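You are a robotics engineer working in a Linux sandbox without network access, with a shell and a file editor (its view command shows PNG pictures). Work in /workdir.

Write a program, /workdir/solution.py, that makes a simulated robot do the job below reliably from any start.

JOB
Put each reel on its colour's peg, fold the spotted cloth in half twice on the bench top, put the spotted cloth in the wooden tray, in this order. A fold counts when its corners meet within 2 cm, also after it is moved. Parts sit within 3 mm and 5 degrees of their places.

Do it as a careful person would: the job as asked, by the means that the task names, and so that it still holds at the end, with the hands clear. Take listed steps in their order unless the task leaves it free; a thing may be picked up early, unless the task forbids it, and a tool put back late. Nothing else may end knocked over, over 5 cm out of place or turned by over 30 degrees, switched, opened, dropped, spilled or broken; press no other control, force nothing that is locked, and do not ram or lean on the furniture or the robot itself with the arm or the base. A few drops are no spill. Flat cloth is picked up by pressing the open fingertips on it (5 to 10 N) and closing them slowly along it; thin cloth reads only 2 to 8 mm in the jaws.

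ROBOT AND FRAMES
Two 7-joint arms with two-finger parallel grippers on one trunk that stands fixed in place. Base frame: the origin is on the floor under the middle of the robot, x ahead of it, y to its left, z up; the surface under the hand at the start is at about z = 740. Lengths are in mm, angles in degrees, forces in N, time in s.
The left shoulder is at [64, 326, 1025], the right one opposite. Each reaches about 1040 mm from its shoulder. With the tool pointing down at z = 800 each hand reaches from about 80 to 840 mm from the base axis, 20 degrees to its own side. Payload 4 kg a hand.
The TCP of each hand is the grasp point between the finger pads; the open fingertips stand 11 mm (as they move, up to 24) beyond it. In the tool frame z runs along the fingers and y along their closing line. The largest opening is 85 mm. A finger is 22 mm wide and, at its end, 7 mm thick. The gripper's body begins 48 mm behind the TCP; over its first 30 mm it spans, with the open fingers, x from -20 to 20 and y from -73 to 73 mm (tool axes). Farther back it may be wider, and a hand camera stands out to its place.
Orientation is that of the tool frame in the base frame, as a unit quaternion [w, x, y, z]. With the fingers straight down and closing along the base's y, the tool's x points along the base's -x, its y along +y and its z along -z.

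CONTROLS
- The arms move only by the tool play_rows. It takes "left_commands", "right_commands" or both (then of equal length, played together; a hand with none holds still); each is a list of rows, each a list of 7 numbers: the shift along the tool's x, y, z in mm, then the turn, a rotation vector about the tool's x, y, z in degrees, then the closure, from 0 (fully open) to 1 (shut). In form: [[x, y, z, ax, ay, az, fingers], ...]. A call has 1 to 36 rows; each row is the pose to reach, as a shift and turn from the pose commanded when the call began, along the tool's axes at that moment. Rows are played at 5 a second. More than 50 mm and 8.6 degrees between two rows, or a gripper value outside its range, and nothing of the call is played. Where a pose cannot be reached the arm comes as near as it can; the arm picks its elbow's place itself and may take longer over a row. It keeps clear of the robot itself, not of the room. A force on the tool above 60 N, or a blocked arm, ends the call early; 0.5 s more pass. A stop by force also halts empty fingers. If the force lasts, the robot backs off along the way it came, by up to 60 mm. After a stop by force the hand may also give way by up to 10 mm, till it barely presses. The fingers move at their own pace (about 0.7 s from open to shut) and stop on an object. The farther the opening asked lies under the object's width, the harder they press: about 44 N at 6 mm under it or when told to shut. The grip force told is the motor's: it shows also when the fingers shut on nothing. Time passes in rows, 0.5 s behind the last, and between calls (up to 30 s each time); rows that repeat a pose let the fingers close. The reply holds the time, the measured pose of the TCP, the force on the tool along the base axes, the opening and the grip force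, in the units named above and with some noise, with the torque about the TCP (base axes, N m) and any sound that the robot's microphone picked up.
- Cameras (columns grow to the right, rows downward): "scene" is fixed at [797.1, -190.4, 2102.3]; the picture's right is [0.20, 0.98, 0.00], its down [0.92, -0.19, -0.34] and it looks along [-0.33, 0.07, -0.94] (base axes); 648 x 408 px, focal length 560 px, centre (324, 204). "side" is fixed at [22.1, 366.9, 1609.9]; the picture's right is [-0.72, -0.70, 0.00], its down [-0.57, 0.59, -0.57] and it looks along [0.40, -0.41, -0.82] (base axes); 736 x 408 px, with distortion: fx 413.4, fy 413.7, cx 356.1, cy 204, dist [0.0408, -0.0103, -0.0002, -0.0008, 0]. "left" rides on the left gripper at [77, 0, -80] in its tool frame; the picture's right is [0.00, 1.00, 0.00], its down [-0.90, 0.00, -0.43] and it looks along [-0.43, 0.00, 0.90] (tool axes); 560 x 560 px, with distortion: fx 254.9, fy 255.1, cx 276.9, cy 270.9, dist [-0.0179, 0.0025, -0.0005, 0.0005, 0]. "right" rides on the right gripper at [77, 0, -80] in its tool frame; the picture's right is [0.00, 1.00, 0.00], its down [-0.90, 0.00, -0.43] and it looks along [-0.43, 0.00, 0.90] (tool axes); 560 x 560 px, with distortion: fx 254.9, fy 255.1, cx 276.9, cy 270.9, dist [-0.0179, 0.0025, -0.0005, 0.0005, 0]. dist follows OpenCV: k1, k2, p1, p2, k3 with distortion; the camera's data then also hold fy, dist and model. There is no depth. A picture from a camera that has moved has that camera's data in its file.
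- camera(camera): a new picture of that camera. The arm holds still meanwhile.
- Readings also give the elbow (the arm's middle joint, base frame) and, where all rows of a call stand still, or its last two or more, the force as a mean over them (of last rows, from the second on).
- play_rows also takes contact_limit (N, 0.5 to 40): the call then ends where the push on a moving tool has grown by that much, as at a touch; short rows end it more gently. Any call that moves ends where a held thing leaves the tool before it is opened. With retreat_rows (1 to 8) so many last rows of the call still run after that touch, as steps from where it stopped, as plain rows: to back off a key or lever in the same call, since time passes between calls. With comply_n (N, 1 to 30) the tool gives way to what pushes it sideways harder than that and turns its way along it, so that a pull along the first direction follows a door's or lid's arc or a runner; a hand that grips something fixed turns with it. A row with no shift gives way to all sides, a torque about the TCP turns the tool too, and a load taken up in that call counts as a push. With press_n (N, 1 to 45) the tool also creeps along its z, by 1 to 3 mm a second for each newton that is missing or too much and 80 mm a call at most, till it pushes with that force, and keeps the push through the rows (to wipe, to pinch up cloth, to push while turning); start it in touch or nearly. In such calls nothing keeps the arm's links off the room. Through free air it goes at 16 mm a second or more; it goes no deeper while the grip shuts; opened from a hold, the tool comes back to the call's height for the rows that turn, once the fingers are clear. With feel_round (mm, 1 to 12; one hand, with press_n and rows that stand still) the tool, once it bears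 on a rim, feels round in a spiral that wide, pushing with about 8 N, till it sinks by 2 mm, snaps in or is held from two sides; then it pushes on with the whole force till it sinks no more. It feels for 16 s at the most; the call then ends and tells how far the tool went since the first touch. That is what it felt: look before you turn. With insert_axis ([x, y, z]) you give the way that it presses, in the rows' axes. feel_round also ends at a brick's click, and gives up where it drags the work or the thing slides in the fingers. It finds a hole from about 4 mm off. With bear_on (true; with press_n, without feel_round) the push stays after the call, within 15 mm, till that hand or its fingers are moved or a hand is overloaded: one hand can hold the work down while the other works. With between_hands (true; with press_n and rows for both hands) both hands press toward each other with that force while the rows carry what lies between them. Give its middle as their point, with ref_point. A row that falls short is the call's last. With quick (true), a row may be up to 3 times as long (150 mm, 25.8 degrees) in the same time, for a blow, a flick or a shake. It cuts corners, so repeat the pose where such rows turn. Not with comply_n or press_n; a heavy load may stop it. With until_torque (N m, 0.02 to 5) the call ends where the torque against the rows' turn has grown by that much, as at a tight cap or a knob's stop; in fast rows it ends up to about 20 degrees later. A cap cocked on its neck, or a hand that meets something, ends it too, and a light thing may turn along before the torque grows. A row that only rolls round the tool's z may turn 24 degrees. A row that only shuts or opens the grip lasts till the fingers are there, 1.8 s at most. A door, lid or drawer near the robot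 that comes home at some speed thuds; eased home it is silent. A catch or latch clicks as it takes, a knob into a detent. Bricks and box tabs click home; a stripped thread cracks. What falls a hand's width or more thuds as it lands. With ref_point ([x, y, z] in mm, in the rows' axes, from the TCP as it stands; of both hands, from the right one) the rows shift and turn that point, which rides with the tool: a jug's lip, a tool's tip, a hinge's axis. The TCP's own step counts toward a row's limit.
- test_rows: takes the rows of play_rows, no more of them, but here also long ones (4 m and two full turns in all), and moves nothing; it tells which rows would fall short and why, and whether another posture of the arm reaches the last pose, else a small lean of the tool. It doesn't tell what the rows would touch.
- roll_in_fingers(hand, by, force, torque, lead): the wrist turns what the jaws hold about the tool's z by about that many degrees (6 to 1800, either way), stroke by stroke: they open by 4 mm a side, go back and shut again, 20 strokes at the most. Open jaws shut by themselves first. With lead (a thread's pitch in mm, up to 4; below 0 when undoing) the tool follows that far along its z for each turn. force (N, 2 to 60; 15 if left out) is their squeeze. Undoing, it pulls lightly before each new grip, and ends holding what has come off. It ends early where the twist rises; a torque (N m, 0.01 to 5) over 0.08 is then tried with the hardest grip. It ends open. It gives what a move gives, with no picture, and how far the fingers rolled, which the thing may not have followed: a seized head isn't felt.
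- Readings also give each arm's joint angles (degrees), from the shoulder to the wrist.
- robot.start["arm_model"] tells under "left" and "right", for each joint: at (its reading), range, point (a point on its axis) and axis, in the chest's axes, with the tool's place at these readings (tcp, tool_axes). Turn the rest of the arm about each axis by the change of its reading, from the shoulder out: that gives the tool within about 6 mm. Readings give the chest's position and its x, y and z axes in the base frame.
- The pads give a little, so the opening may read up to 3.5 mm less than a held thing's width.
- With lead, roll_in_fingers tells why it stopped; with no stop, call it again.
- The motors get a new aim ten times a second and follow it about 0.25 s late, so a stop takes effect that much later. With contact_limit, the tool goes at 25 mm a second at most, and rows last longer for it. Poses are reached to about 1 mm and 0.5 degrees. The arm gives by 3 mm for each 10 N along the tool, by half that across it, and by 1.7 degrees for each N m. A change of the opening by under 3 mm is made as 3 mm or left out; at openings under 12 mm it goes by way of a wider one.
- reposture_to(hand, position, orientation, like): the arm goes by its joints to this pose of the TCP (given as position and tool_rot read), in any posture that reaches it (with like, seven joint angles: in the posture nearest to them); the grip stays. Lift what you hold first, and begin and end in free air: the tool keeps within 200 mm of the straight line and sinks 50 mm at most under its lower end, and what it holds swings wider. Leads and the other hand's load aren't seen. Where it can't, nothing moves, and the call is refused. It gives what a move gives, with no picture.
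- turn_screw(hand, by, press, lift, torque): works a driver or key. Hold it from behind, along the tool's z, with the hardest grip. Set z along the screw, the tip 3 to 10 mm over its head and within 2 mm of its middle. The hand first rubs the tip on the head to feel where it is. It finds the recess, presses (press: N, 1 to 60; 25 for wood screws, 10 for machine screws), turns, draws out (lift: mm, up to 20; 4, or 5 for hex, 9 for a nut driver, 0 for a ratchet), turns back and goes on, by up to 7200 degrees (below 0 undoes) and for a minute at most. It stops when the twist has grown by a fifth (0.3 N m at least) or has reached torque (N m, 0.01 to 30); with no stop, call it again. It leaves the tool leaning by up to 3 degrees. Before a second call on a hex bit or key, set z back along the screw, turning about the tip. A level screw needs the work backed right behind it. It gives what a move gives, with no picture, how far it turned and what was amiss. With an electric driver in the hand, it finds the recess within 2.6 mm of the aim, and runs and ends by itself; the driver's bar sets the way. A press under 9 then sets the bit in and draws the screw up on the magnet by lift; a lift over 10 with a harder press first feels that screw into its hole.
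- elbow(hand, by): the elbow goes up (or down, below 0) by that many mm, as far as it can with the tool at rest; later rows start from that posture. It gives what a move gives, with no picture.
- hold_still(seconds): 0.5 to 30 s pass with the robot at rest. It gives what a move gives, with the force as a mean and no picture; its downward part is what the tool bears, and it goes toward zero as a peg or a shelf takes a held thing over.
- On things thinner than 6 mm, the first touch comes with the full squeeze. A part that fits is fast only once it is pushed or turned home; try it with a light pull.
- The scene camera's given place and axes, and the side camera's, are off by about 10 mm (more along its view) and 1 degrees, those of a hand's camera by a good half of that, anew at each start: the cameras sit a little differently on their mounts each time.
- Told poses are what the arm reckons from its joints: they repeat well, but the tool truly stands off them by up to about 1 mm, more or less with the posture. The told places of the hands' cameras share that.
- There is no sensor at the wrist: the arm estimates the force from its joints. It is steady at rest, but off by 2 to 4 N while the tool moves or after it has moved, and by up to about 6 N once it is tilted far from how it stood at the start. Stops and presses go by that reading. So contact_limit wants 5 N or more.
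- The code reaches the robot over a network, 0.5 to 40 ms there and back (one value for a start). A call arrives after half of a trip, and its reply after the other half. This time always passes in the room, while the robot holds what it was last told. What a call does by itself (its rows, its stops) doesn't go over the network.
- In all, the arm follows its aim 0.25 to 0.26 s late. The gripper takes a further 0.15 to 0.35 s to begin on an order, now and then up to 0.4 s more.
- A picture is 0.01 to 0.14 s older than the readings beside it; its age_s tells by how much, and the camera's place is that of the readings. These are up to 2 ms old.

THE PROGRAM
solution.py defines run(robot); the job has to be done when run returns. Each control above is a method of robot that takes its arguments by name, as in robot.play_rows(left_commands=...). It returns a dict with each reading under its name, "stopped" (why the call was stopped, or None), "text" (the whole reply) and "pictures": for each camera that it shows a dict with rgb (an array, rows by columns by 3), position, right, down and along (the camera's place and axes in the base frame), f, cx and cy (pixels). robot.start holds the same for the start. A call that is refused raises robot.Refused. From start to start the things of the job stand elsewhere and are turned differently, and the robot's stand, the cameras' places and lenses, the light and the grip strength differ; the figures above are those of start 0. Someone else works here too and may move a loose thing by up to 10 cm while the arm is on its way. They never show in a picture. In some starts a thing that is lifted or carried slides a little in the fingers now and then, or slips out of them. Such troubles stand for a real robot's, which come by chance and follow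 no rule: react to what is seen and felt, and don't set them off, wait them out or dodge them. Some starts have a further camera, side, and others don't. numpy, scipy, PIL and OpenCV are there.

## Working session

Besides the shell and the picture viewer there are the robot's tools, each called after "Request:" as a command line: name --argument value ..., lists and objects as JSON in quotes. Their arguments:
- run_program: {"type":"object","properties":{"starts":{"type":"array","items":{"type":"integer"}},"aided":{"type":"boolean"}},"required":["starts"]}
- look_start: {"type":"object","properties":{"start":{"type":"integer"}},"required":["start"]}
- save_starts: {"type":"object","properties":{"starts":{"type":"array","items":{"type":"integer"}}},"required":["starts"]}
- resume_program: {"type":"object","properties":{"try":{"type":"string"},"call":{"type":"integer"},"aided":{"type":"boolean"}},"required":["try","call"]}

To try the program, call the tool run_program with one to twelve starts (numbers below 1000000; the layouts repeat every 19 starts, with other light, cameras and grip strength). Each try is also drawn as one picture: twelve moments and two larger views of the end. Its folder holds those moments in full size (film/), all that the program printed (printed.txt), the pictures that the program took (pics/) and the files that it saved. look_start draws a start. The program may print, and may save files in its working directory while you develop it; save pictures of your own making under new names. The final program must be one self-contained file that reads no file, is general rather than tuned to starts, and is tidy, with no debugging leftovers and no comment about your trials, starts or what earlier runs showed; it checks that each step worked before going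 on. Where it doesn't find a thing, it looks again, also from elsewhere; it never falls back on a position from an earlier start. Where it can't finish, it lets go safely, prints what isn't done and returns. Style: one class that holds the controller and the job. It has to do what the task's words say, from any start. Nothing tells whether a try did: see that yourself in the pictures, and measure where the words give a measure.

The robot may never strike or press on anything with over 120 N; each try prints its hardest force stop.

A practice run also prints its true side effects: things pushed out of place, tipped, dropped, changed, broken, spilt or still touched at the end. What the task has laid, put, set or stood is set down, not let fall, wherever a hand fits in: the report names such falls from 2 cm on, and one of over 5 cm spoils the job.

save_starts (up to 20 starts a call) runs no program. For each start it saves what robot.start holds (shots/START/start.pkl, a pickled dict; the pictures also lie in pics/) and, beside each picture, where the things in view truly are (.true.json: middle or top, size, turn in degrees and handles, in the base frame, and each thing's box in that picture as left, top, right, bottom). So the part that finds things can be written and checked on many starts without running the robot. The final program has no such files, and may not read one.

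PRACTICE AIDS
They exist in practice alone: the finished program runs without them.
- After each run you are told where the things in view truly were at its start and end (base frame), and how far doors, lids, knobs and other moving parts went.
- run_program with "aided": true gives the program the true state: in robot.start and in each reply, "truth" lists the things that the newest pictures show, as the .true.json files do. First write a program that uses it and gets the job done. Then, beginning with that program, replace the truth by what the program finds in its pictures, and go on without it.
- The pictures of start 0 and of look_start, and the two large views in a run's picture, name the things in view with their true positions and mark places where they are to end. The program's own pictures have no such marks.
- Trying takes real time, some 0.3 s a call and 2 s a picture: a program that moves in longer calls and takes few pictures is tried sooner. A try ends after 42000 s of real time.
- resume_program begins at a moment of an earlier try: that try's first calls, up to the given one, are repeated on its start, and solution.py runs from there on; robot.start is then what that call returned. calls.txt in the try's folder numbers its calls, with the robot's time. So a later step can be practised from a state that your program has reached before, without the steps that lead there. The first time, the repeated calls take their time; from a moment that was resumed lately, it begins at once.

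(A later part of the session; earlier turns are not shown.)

Request:
run_program --starts '[292,285,290,293,302,299,251,265]' --aided true

```text
start 292: the program ran to its end; ended at 321 s after 232 calls; force stops 0; side effects: none; picture: runs/152_start292/film.png
truly, at the start (base frame, mm): red waxed thread reel middle [440.0, 265.0, 754.0], turned -6.0 degrees; yellow waxed thread reel middle [528.0, 189.0, 769.0], turned -165.0 degrees; blue waxed thread reel middle [279.0, 239.0, 760.0], turned 156.0 degrees; green waxed thread reel middle [380.0, 263.0, 754.0], turned 176.0 degrees; black waxed thread reel middle [426.0, 162.0, 769.0], turned 82.0 degrees; spotted cloth middle [489.0, -204.0, 744.0], its own corners [[398.0, 21.0, 741.0], [292.0, -326.0, 742.0], [571.0, -411.0, 746.0], [681.0, -77.0, 742.0]], 100% lying open; bench top top [635.0, -205.0, 740.0], turned -90.0 degrees; sewing tray top [470.0, -455.0, 745.0], turned -87.0 degrees; reel stand middle [435.0, 110.0, 771.0], turned -90.0 degrees; reel board middle [435.0, 150.0, 747.0], turned -90.0 degrees; wooden tray middle [470.0, -455.0, 752.0], turned -87.0 degrees
truly, at the end (base frame, mm): red waxed thread reel middle [440.0, 265.0, 754.0], turned -6.0 degrees; yellow waxed thread reel middle [528.0, 189.0, 769.0], turned -165.0 degrees; blue waxed thread reel middle [279.0, 239.0, 760.0], turned 156.0 degrees; green waxed thread reel middle [380.0, 263.0, 754.0], turned 176.0 degrees; black waxed thread reel middle [426.0, 162.0, 769.0], turned 82.0 degrees; spotted cloth middle [471.0, -459.0, 749.0], its own corners [[384.0, -376.0, 749.0], [388.0, -388.0, 753.0], [388.0, -387.0, 746.0], [393.0, -387.0, 748.0]], 27% lying open; bench top top [635.0,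 -205.0, 740.0], turned -90.0 degrees; sewing tray top [470.0, -455.0, 745.0], turned -87.0 degrees; wooden tray middle [470.0, -455.0, 752.0], turned -87.0 degrees; reel stand middle [435.0, 110.0, 771.0], turned -90.0 degrees; reel board middle [435.0, 150.0, 747.0], turned -90.0 degrees; teal t-shirt middle [629.0, -696.0, 772.0], its own corners (two of the hem, then the upper outer ends) [[542.0, -703.0, 742.0], [614.0, -691.0, 741.0], [674.0, -794.0, 741.0], [570.0, -620.0, 741.0]], the middle of its top edge [716.0, -719.0, 742.0], 21% lying open
Ul  <-1,3|0,4>8@1.9,9@1.9 <4|4>7@-1.7>9@-2.0F1[[5,5],[6,-7]]~[0,-4] T[0,1][0,0] C 2.5 e[[0,-2],[0,3]] b2.1 24 G13[[-11,-5],[-4,0],[-3,4]] ~[-4,2] 25  <3|5>9@-1.4Ur 25  <-0|1>6@0.0N 2.5 3.2 24 L[4,-2] G14[[-4,12],[0,1],[5,1]] Done.
wmin 2.5

start 285: the program ran to its end; ended at 321 s after 228 calls; force stops 0; side effects: none; picture: runs/152_start285/film.png
truly, at the start (base frame, mm): red waxed thread reel middle [431.0, 271.0, 769.0], turned -25.0 degrees; yellow waxed thread reel middle [553.0, 245.0, 769.0], turned -90.0 degrees; blue waxed thread reel middle [354.0, 322.0, 754.0], turned 174.0 degrees; green waxed thread reel middle [299.0, 238.0, 769.0], turned -101.0 degrees; black waxed thread reel middle [426.0, 216.0, 769.0], turned -104.0 degrees; spotted cloth middle [501.0, -94.0, 741.0], its own corners [[370.0, 112.0, 741.0], [327.0, -248.0, 741.0], [624.0, -292.0, 741.0], [667.0, 68.0, 742.0]], 100% lying open; bench top top [635.0, -155.0, 740.0], turned -90.0 degrees; sewing tray top [391.0, -422.0, 745.0], turned -95.0 degrees; reel stand middle [435.0, 160.0, 771.0], turned -90.0 degrees; reel board middle [435.0, 200.0, 747.0], turned -90.0 degrees; wooden tray middle [391.0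, -422.0, 752.0], turned -95.0 degrees
truly, at the end (base frame, mm): red waxed thread reel middle [431.0, 271.0, 769.0], turned -25.0 degrees; yellow waxed thread reel middle [553.0, 245.0, 769.0], turned -90.0 degrees; blue waxed thread reel middle [354.0, 322.0, 754.0], turned 174.0 degrees; green waxed thread reel middle [299.0, 238.0, 769.0], turned -101.0 degrees; black waxed thread reel middle [426.0, 216.0, 769.0], turned -104.0 degrees; spotted cloth middle [392.0, -423.0, 749.0], its own corners [[315.0, -331.0, 749.0], [318.0, -344.0, 752.0], [317.0, -342.0, 746.0], [323.0, -341.0, 748.0]], 27% lying open; bench top top [635.0, -155.0, 740.0], turned -90.0 degrees; sewing tray top [391.0, -422.0, 745.0], turned -95.0 degrees; wooden tray middle [391.0, -422.0, 752.0], turned -95.0 degrees; reel stand middle [435.0, 160.0, 771.0], turned -90.0 degrees; reel board middle [435.0, 200.0, 747.0], turned -90.0 degrees; teal t-shirt middle [629.0, -646.0, 772.0], its own corners (two of the hem, then the upper outer ends) [[542.0, -653.0, 742.0], [614.0, -641.0, 741.0], [674.0, -744.0, 741.0], [570.0, -570.0, 741.0]], the middle of its top edge [716.0, -669.0, 742.0], 21% lying open
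Ul  <1,-0|-0,-0>6@2.1,8@2.0 <-0|0>6@-1.4F1[[5,5],[5,-7]]~[6,-2] T[-1,0][-1,1] C 2.4 e[[2,-5],[0,1]] b2.2 25 G12[[-11,-4],[-4,-2],[-6,5]] ~[-5,3] Ur 25  <-1|-0>7@-1.625  <1|0>6@0.0N 2.9 3.3 23 L[4,0] G14[[-3,13],[-1,2],[5,3]] Done.
wmin 2.0

start 290: the program ran to its end; ended at 337 s after 234 calls; force stops 0; side effects: none; picture: runs/152_start290/film.png
truly, at the start (base frame, mm): red waxed thread reel middle [266.0, 134.0, 769.0], turned -95.0 degrees; yellow waxed thread reel middle [543.0, 94.0, 760.0], turned 155.0 degrees; blue waxed thread reel middle [252.0, 218.0, 755.0], turned -180.0 degrees; green waxed thread reel middle [361.0, 220.0, 754.0], turned -11.0 degrees; black waxed thread reel middle [444.0, 145.0, 769.0], turned -90.0 degrees; spotted cloth middle [450.0, -199.0, 741.0], its own corners [[318.0, 7.0, 741.0], [276.0, -354.0, 741.0], [573.0, -397.0, 741.0], [615.0, -37.0, 742.0]], 100% lying open; bench top top [585.0, -255.0, 740.0], turned -90.0 degrees; sewing tray top [329.0, -539.0, 745.0], turned -91.0 degrees; reel board middle [385.0, 100.0, 747.0], turned -90.0 degrees; reel stand middle [385.0, 60.0, 771.0], turned -90.0 degrees; wooden tray middle [329.0, -539.0, 752.0], turned -91.0 degrees
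truly, at the end (base frame, mm): red waxed thread reel middle [266.0, 134.0, 769.0], turned -95.0 degrees; yellow waxed thread reel middle [543.0, 94.0, 760.0], turned 155.0 degrees; blue waxed thread reel middle [252.0, 218.0, 755.0], turned -180.0 degrees; green waxed thread reel middle [361.0, 220.0, 754.0], turned -11.0 degrees; black waxed thread reel middle [444.0, 145.0, 769.0], turned -90.0 degrees; spotted cloth middle [332.0, -548.0, 750.0], its own corners [[250.0, -460.0, 750.0], [252.0, -474.0, 753.0], [255.0, -471.0, 746.0], [260.0, -471.0, 748.0]], 27% lying open; bench top top [585.0, -255.0, 740.0], turned -90.0 degrees; sewing tray top [329.0, -539.0, 745.0], turned -91.0 degrees; wooden tray middle [329.0, -539.0, 752.0], turned -91.0 degrees; reel stand middle [385.0, 60.0, 771.0], turned -90.0 degrees; reel board middle [385.0, 100.0, 747.0], turned -90.0 degrees; teal t-shirt middle [579.0, -746.0, 772.0], its own corners (two of the hem, then the upper outer ends) [[492.0, -753.0, 742.0], [564.0, -741.0, 741.0], [624.0, -844.0, 741.0], [520.0, -670.0, 741.0]], the middle of its top edge [666.0, -769.0, 742.0], 21% lying open
Ul  <1,-1|1,2>7@2.1,6@2.1 <0|0>3@-1.4>8@-1.8F1[[6,3],[6,-6]]~[-2,-3] T[4,0][3,-2] C 2.3 e[[-1,-1],[0,4]] b2.8 24 G13[[-11,-6],[-6,2],[-4,5]] ~[-4,3] 25  <1|1>6@-1.2Ur 25  <1|0>6@0.1N 3.6 3.2 24 L[1,-7] G15[[-2,14],[3,3],[8,3]] Done.
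wmin 2.0

start 293: the program ran to its end; ended at 341 s after 233 calls; force stops 0; side effects: none; picture: runs/152_start293/film.png
truly, at the start (base frame, mm): red waxed thread reel middle [442.0, 280.0, 769.0], turned 138.0 degrees; yellow waxed thread reel middle [602.0, 228.0, 754.0], turned -92.0 degrees; blue waxed thread reel middle [255.0, 270.0, 754.0], turned 96.0 degrees; green waxed thread reel middle [343.0, 266.0, 769.0], turned -67.0 degrees; black waxed thread reel middle [520.0, 238.0, 769.0], turned -38.0 degrees; spotted cloth middle [524.0, -117.0, 741.0], its own corners [[456.0, 114.0, 748.0], [314.0, -217.0, 742.0], [590.0, -321.0, 772.0], [728.0, -9.0, 742.0]], 100% lying open; bench top top [635.0, -155.0, 740.0], turned -90.0 degrees; sewing tray top [436.0, -404.0, 745.0], turned -102.0 degrees; reel board middle [435.0, 200.0, 747.0], turned -90.0 degrees; reel stand middle [435.0, 160.0, 771.0], turned -90.0 degrees
truly, at the end (base frame, mm): red waxed thread reel middle [442.0, 280.0, 769.0], turned 138.0 degrees; yellow waxed thread reel middle [602.0, 228.0, 754.0], turned -92.0 degrees; blue waxed thread reel middle [255.0, 270.0, 754.0], turned 96.0 degrees; green waxed thread reel middle [343.0, 266.0, 769.0], turned -67.0 degrees; black waxed thread reel middle [520.0, 238.0, 769.0], turned -38.0 degrees; spotted cloth middle [437.0, -412.0, 750.0], its own corners [[371.0, -312.0, 750.0], [373.0, -325.0, 752.0], [373.0, -324.0, 746.0], [377.0, -325.0, 748.0]], 27% lying open; bench top top [635.0, -155.0, 740.0], turned -90.0 degrees; sewing tray top [436.0, -404.0, 745.0], turned -102.0 degrees; wooden tray middle [436.0, -404.0, 752.0], turned -102.0 degrees; reel stand middle [435.0, 160.0, 771.0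], turned -90.0 degrees; reel board middle [435.0, 200.0, 747.0], turned -90.0 degrees; teal t-shirt middle [629.0, -646.0, 772.0], its own corners (two of the hem, then the upper outer ends) [[541.0, -654.0, 742.0], [614.0, -641.0, 741.0], [674.0, -744.0, 741.0], [570.0, -570.0, 741.0]], the middle of its top edge [716.0, -669.0, 742.0], 21% lying open
OOR {'left': (array([435.8, 338. , 998.4,  69.8,   0.1,  -0.2,  85. ]), array([413.1, 334.4, 999.7,  90. ,   0. ,   0. ,  85. ]), [43.8, 69.4, 126.6, 103.5, -58.1, 117.4, -175.3])} ['left hand out of reach, approached as far as the arm can: row 11 (row 11: joint 6, 7 at its end (1 is at the shoulder); short by 7.0 mm and 6.0 degrees)']
Ul  <0,-1|1,-1>7@1.6,7@1.7 <0|-1>7@-2.3F1[[7,3],[6,-7]]~[3,-6] T[0,2][-2,0] C 2.4 e[[0,-1],[1,4]] b1.2 24 G13[[-11,-6],[-5,-3],[-4,2]] ~[-4,3] Ur 25  <0|-1>8@-2.225  <-1|1>7@-0.1Ur N 3.1 3.1 24 L[4,-6] G14[[-2,13],[0,1],[4,0]] Done.
wmin 2.4

start 302: the program ran to its end; ended at 318 s after 227 calls; force stops 0; side effects: none; picture: runs/152_start302/film.png
truly, at the start (base frame, mm): red waxed thread reel middle [691.0, 1.0, 760.0], turned 29.0 degrees; yellow waxed thread reel middle [698.0, 137.0, 754.0], turned 93.0 degrees; blue waxed thread reel middle [401.0, 176.0, 769.0], turned -104.0 degrees; green waxed thread reel middle [451.0, 117.0, 769.0], turned 136.0 degrees; black waxed thread reel middle [468.0, 211.0, 754.0], turned 176.0 degrees; spotted cloth middle [559.0, -215.0, 741.0], its own corners [[484.0, 15.0, 750.0], [352.0, -320.0, 741.0], [628.0, -437.0, 741.0], [759.0, -100.0, 742.0]], 100% lying open; bench top top [735.0, -255.0, 740.0], turned -90.0 degrees; sewing tray top [507.0, -560.0, 745.0], turned -87.0 degrees; reel board middle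 [535.0, 100.0, 747.0], turned -90.0 degrees; reel stand middle [535.0, 60.0, 771.0], turned -90.0 degrees
truly, at the end (base frame, mm): red waxed thread reel middle [691.0, 1.0, 760.0], turned 29.0 degrees; yellow waxed thread reel middle [698.0, 137.0, 754.0], turned 93.0 degrees; blue waxed thread reel middle [401.0, 176.0, 769.0], turned -104.0 degrees; green waxed thread reel middle [451.0, 117.0, 769.0], turned 136.0 degrees; black waxed thread reel middle [468.0, 211.0, 754.0], turned 176.0 degrees; spotted cloth middle [510.0, -561.0, 750.0], its own corners [[422.0, -479.0, 749.0], [425.0, -493.0, 752.0], [428.0, -487.0, 746.0], [431.0, -489.0, 748.0]], 27% lying open; bench top top [735.0, -255.0, 740.0], turned -90.0 degrees; sewing tray top [507.0, -560.0, 745.0], turned -87.0 degrees; wooden tray middle [507.0, -560.0, 752.0], turned -87.0 degrees; reel stand middle [535.0, 60.0, 771.0], turned -90.0 degrees; reel board middle [535.0, 100.0, 747.0], turned -90.0 degrees; teal t-shirt middle [729.0, -746.0, 772.0], its own corners (two of the hem, then the upper outer ends) [[642.0, -753.0, 742.0], [714.0, -741.0, 741.0], [774.0, -844.0, 741.0], [670.0, -670.0, 741.0]], the middle of its top edge [816.0, -769.0, 742.0], 21% lying open
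Ul  <-1,-0|1,-0>7@1.7,6@2.1 <2|2>4@-1.7>7@-2.0F1[[7,3],[7,-5]]~[-5,-5] T[0,3][0,3] C 2.5 e[[-1,-2],[1,1]] b1.2 25 G13[[-12,-3],[-7,4],[-4,6]] ~[-4,6] 24  <1|2>7@-1.124  <-1|1>7@-0.4N 3.2 3.5 21 L[3,-1] G15[[-3,14],[3,6],[6,4]] Done.
wmin 2.5

start 299: the program ran to its end; ended at 308 s after 225 calls; force stops 0; side effects: none; picture: runs/152_start299/film.png
truly, at the start (base frame, mm): red waxed thread reel middle [488.0, 164.0, 769.0], turned 33.0 degrees; yellow waxed thread reel middle [603.0, 145.0, 769.0], turned -90.0 degrees; blue waxed thread reel middle [302.0, 131.0, 755.0], turned -88.0 degrees; green waxed thread reel middle [426.0, 145.0, 769.0], turned -90.0 degrees; black waxed thread reel middle [544.0, 145.0, 769.0], turned -90.0 degrees; spotted cloth middle [497.0, -232.0, 742.0], its own corners [[409.0, -6.0, 741.0], [297.0, -350.0, 741.0], [575.0, -438.0, 752.0], [691.0, -107.0, 742.0]], 100% lying open; bench top top [685.0, -255.0, 740.0], turned -90.0 degrees; sewing tray top [494.0, -515.0, 745.0], turned -84.0 degrees; reel stand middle [485.0, 60.0, 771.0], turned -90.0 degrees; reel board middle [485.0, 100.0, 747.0], turned -90.0 degrees; wooden tray middle [494.0, -515.0, 752.0], turned -84.0 degrees
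truly, at the end (base frame, mm): red waxed thread reel middle [488.0, 164.0, 769.0], turned 33.0 degrees; yellow waxed thread reel middle [603.0, 145.0, 769.0], turned -90.0 degrees; blue waxed thread reel middle [302.0, 131.0, 755.0], turned -88.0 degrees; green waxed thread reel middle [426.0, 145.0, 769.0], turned -90.0 degrees; black waxed thread reel middle [544.0, 145.0, 769.0], turned -90.0 degrees; spotted cloth middle [500.0, -517.0, 749.0], its own corners [[413.0, -432.0, 750.0], [416.0, -445.0, 752.0], [420.0, -444.0, 746.0], [425.0, -443.0, 748.0]], 27% lying open; bench top top [685.0, -255.0, 740.0], turned -90.0 degrees; sewing tray top [494.0, -515.0, 745.0], turned -84.0 degrees; wooden tray middle [494.0, -515.0, 752.0], turned -84.0 degrees; reel stand middle [485.0, 60.0, 771.0], turned -90.0 degrees; reel board middle [485.0, 100.0, 747.0], turned -90.0 degrees; teal t-shirt middle [679.0, -746.0, 772.0], its own corners (two of the hem, then the upper outer ends) [[592.0, -753.0, 742.0], [664.0, -741.0, 741.0], [724.0, -844.0, 741.0], [620.0, -670.0, 741.0]], the middle of its top edge [766.0, -769.0, 742.0], 21% lying open
Ul  <-0,0|-0,-0>8@2.0,7@3.4 <-1|0>7@-0.1F1[[5,3],[5,-6]]~[-3,-7] T[0,2][0,1] C 2.4 e[[0,-1],[0,3]] b1.5 25 G15[[-11,-4],[-5,4],[-4,8]] ~[-4,5] 25  <0|1>6@0.325  <-1|-0>7@0.3N 3.2 3.2 23 L[7,0] G16[[-3,13],[4,1],[9,2]] Done.
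wmin 2.0

start 251: the program ran to its end; ended at 398 s after 270 calls; force stops 0; side effects: none; picture: runs/152_start251/film.png
truly, at the start (base frame, mm): red waxed thread reel middle [382.0, 173.0, 769.0], turned 170.0 degrees; yellow waxed thread reel middle [562.0, 138.0, 754.0], turned 92.0 degrees; blue waxed thread reel middle [313.0, 222.0, 754.0], turned 1.0 degrees; green waxed thread reel middle [332.0, 139.0, 769.0], turned 77.0 degrees; black waxed thread reel middle [225.0, 161.0, 760.0], turned 166.0 degrees; spotted cloth middle [420.0, -163.0, 741.0], its own corners [[348.0, 64.0, 750.0], [211.0, -265.0, 741.0], [486.0, -387.0, 741.0], [620.0, -51.0, 742.0]], 100% lying open; bench top top [585.0, -255.0, 740.0], turned -90.0 degrees; sewing tray top [352.0, -515.0, 745.0], turned -89.0 degrees; reel stand middle [385.0, 57.0, 775.0], turned -89.0 degrees; reel board middle [385.0, 100.0, 747.0], turned -90.0 degrees; wooden tray middle [352.0, -515.0, 752.0], turned -89.0 degrees
truly, at the end (base frame, mm): red waxed thread reel middle [381.0, 176.0, 769.0], turned 170.0 degrees; yellow waxed thread reel middle [562.0, 138.0, 754.0], turned 92.0 degrees; blue waxed thread reel middle [313.0, 222.0, 754.0], turned 1.0 degrees; green waxed thread reel middle [331.0, 141.0, 769.0], turned 77.0 degrees; black waxed thread reel middle [225.0, 161.0, 760.0], turned 166.0 degrees; spotted cloth middle [349.0, -518.0, 750.0], its own corners [[265.0, -436.0, 748.0], [270.0, -448.0, 752.0], [265.0, -446.0, 746.0], [272.0, -443.0, 747.0]], 27% lying open; bench top top [585.0, -255.0, 740.0], turned -90.0 degrees; sewing tray top [352.0, -515.0, 745.0], turned -89.0 degrees; wooden tray middle [352.0, -515.0, 752.0], turned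 -89.0 degrees; reel stand middle [385.0, 63.0, 771.0], turned -90.0 degrees; reel board middle [385.0, 103.0, 747.0], turned -90.0 degrees; teal t-shirt middle [579.0, -746.0, 772.0], its own corners (two of the hem, then the upper outer ends) [[492.0, -753.0, 742.0], [564.0, -741.0, 741.0], [624.0, -844.0, 741.0], [520.0, -670.0, 741.0]], the middle of its top edge [666.0, -769.0, 742.0], 21% lying open
S 11 2.5  <0|2>6@0.9S 8 2.7 Ul  <1,0|0,1>6@1.7,7@1.8 <-1|0>7@-1.9F1[[8,-1],[3,-7]]~[3,-8] T[-1,3][0,0] C 2.5 e[[6,-3],[0,3]] b1.0 24 G13[[-10,-7],[0,-6],[-6,0]] ~[-4,0] 25  <1|1>6@-1.2Ur 25  <2|2>6@-0.1N 2.5 3.1 22 L[1,-3] G14[[-5,12],[-5,2],[2,5]] Done.
wmin 2.5

start 265: the program ran to its end; ended at 313 s after 226 calls; force stops 0; side effects: none; picture: runs/152_start265/film.png
truly, at the start (base frame, mm): red waxed thread reel middle [535.0, 95.0, 769.0], turned -90.0 degrees; yellow waxed thread reel middle [538.0, 173.0, 754.0], turned -1.0 degrees; blue waxed thread reel middle [379.0, 146.0, 760.0], turned 69.0 degrees; green waxed thread reel middle [647.0, 77.0, 769.0], turned -173.0 degrees; black waxed thread reel middle [459.0, 117.0, 769.0], turned -6.0 degrees; spotted cloth middle [526.0, -290.0, 742.0], its own corners [[465.0, -55.0, 741.0], [313.0, -384.0, 740.0], [586.0, -471.0, 795.0], [733.0, -189.0, 742.0]], 100% lying open; bench top top [735.0, -305.0, 740.0], turned -90.0 degrees; sewing tray top [497.0, -577.0, 745.0], turned -95.0 degrees; reel board middle [535.0, 50.0, 747.0], turned -90.0 degrees; reel stand middle [535.0, 10.0, 771.0], turned -90.0 degrees; wooden tray middle [497.0, -577.0, 752.0], turned -95.0 degrees
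truly, at the end (base frame, mm): red waxed thread reel middle [535.0, 95.0, 769.0], turned -90.0 degrees; yellow waxed thread reel middle [538.0, 173.0, 754.0], turned -1.0 degrees; blue waxed thread reel middle [379.0, 146.0, 760.0], turned 69.0 degrees; green waxed thread reel middle [647.0, 77.0, 769.0], turned -173.0 degrees; black waxed thread reel middle [459.0, 117.0, 769.0], turned -6.0 degrees; spotted cloth middle [493.0, -578.0, 750.0], its own corners [[414.0, -488.0, 749.0], [424.0, -504.0, 752.0], [413.0, -498.0, 746.0], [419.0, -497.0, 748.0]], 27% lying open; bench top top [735.0, -305.0, 740.0], turned -90.0 degrees; sewing tray top [497.0, -577.0, 745.0], turned -95.0 degrees; wooden tray middle [497.0, -577.0, 752.0], turned -95.0 degrees; reel stand middle [535.0, 10.0, 771.0], turned -90.0 degrees; reel board middle [535.0, 50.0, 747.0], turned -90.0 degrees; teal t-shirt middle [729.0, -796.0, 772.0], its own corners (two of the hem, then the upper outer ends) [[641.0, -804.0, 742.0], [714.0, -791.0, 741.0], [774.0, -894.0, 741.0], [670.0, -720.0, 741.0]], the middle of its top edge [816.0, -819.0, 742.0], 21% lying open
Ul  <-0,1|1,1>7@1.5,7@2.0 <0|1>7@-1.4F1[[6,3],[6,-7]]~[8,-14] T[-3,5][-4,3] C 2.4 e[[0,-2],[-1,2]] b0.1 25 G13[[-11,-6],[-5,-2],[-6,2]] ~[-5,2] 24  <1|1>7@-1.123  <-0|2>5@-0.4N 2.4 3.5 20 L[2,-7] G19[[-10,16],[-11,6],[-5,7]] Done.
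wmin 2.4
```

```bash
cd /workdir && python3 final.py; cp solution.py /tmp/final153.py; grep -c 'note(' solution.py; wc -l solution.py; python3 -m py_compile solution.py && echo ok; diff /tmp/final149.py solution.py
```

```text
unused set()
undefined {'goals'}
self? set() lines 1594
0
1594 solution.py
ok
1153,1154c1153,1154
<         self.touch_down({"right": start})
<         self.play({"right": moved(self.here("right"), 48 * way)}, step=4, press_n=7)
---
>         press = self.touch_down({"right": start})
>         self.play({"right": moved(self.here("right"), 48 * way)}, step=4, press_n=press)
1247a1248,1251
>     def push(self, hand):
>         """The force read against the fingertips."""
>         return -(self.measured(hand)[1][:, 2] @ self.state[hand + "_force"])
> 
1248a1253
>         """Lower the hands till they press on the cloth. Gives the press to keep, allowing for a high zero reading."""
1251c1256,1261
<         self.play({hand: self.here(hand) for hand in grips}, least=6, press_n=7)
---
>         press = float(np.clip(5 + max(map(self.push, grips)), 7, 11))
>         for _ in range(3):
>             self.play({hand: self.here(hand) for hand in grips}, least=6, press_n=press)
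>             if min(map(self.push, grips)) > press - 1.7:
>                 break
>         return press
1268,1269c1278,1279
<         self.touch_down(grips)
<         self.play({hand: moved(self.here(hand), drift, 0) for hand in grips}, least=5, press_n=7)
---
>         press = self.touch_down(grips)
>         self.play({hand: moved(self.here(hand), drift, 0) for hand in grips}, least=5, press_n=press)
1456c1466
<         self.touch_down(self.approach(packet.spots, {"right": start}, LAYER_Z[2]))
---
>         press = self.touch_down(self.approach(packet.spots, {"right": start}, LAYER_Z[2]))
1459c1469
<         stop = self.play({"right": [pose((start[:3] + end[:3]) / 2, *end[3:]), end]}, step=12, turn=5, press_n=7)
---
>         stop = self.play({"right": [pose((start[:3] + end[:3]) / 2, *end[3:]), end]}, step=12, turn=5, press_n=press)
```

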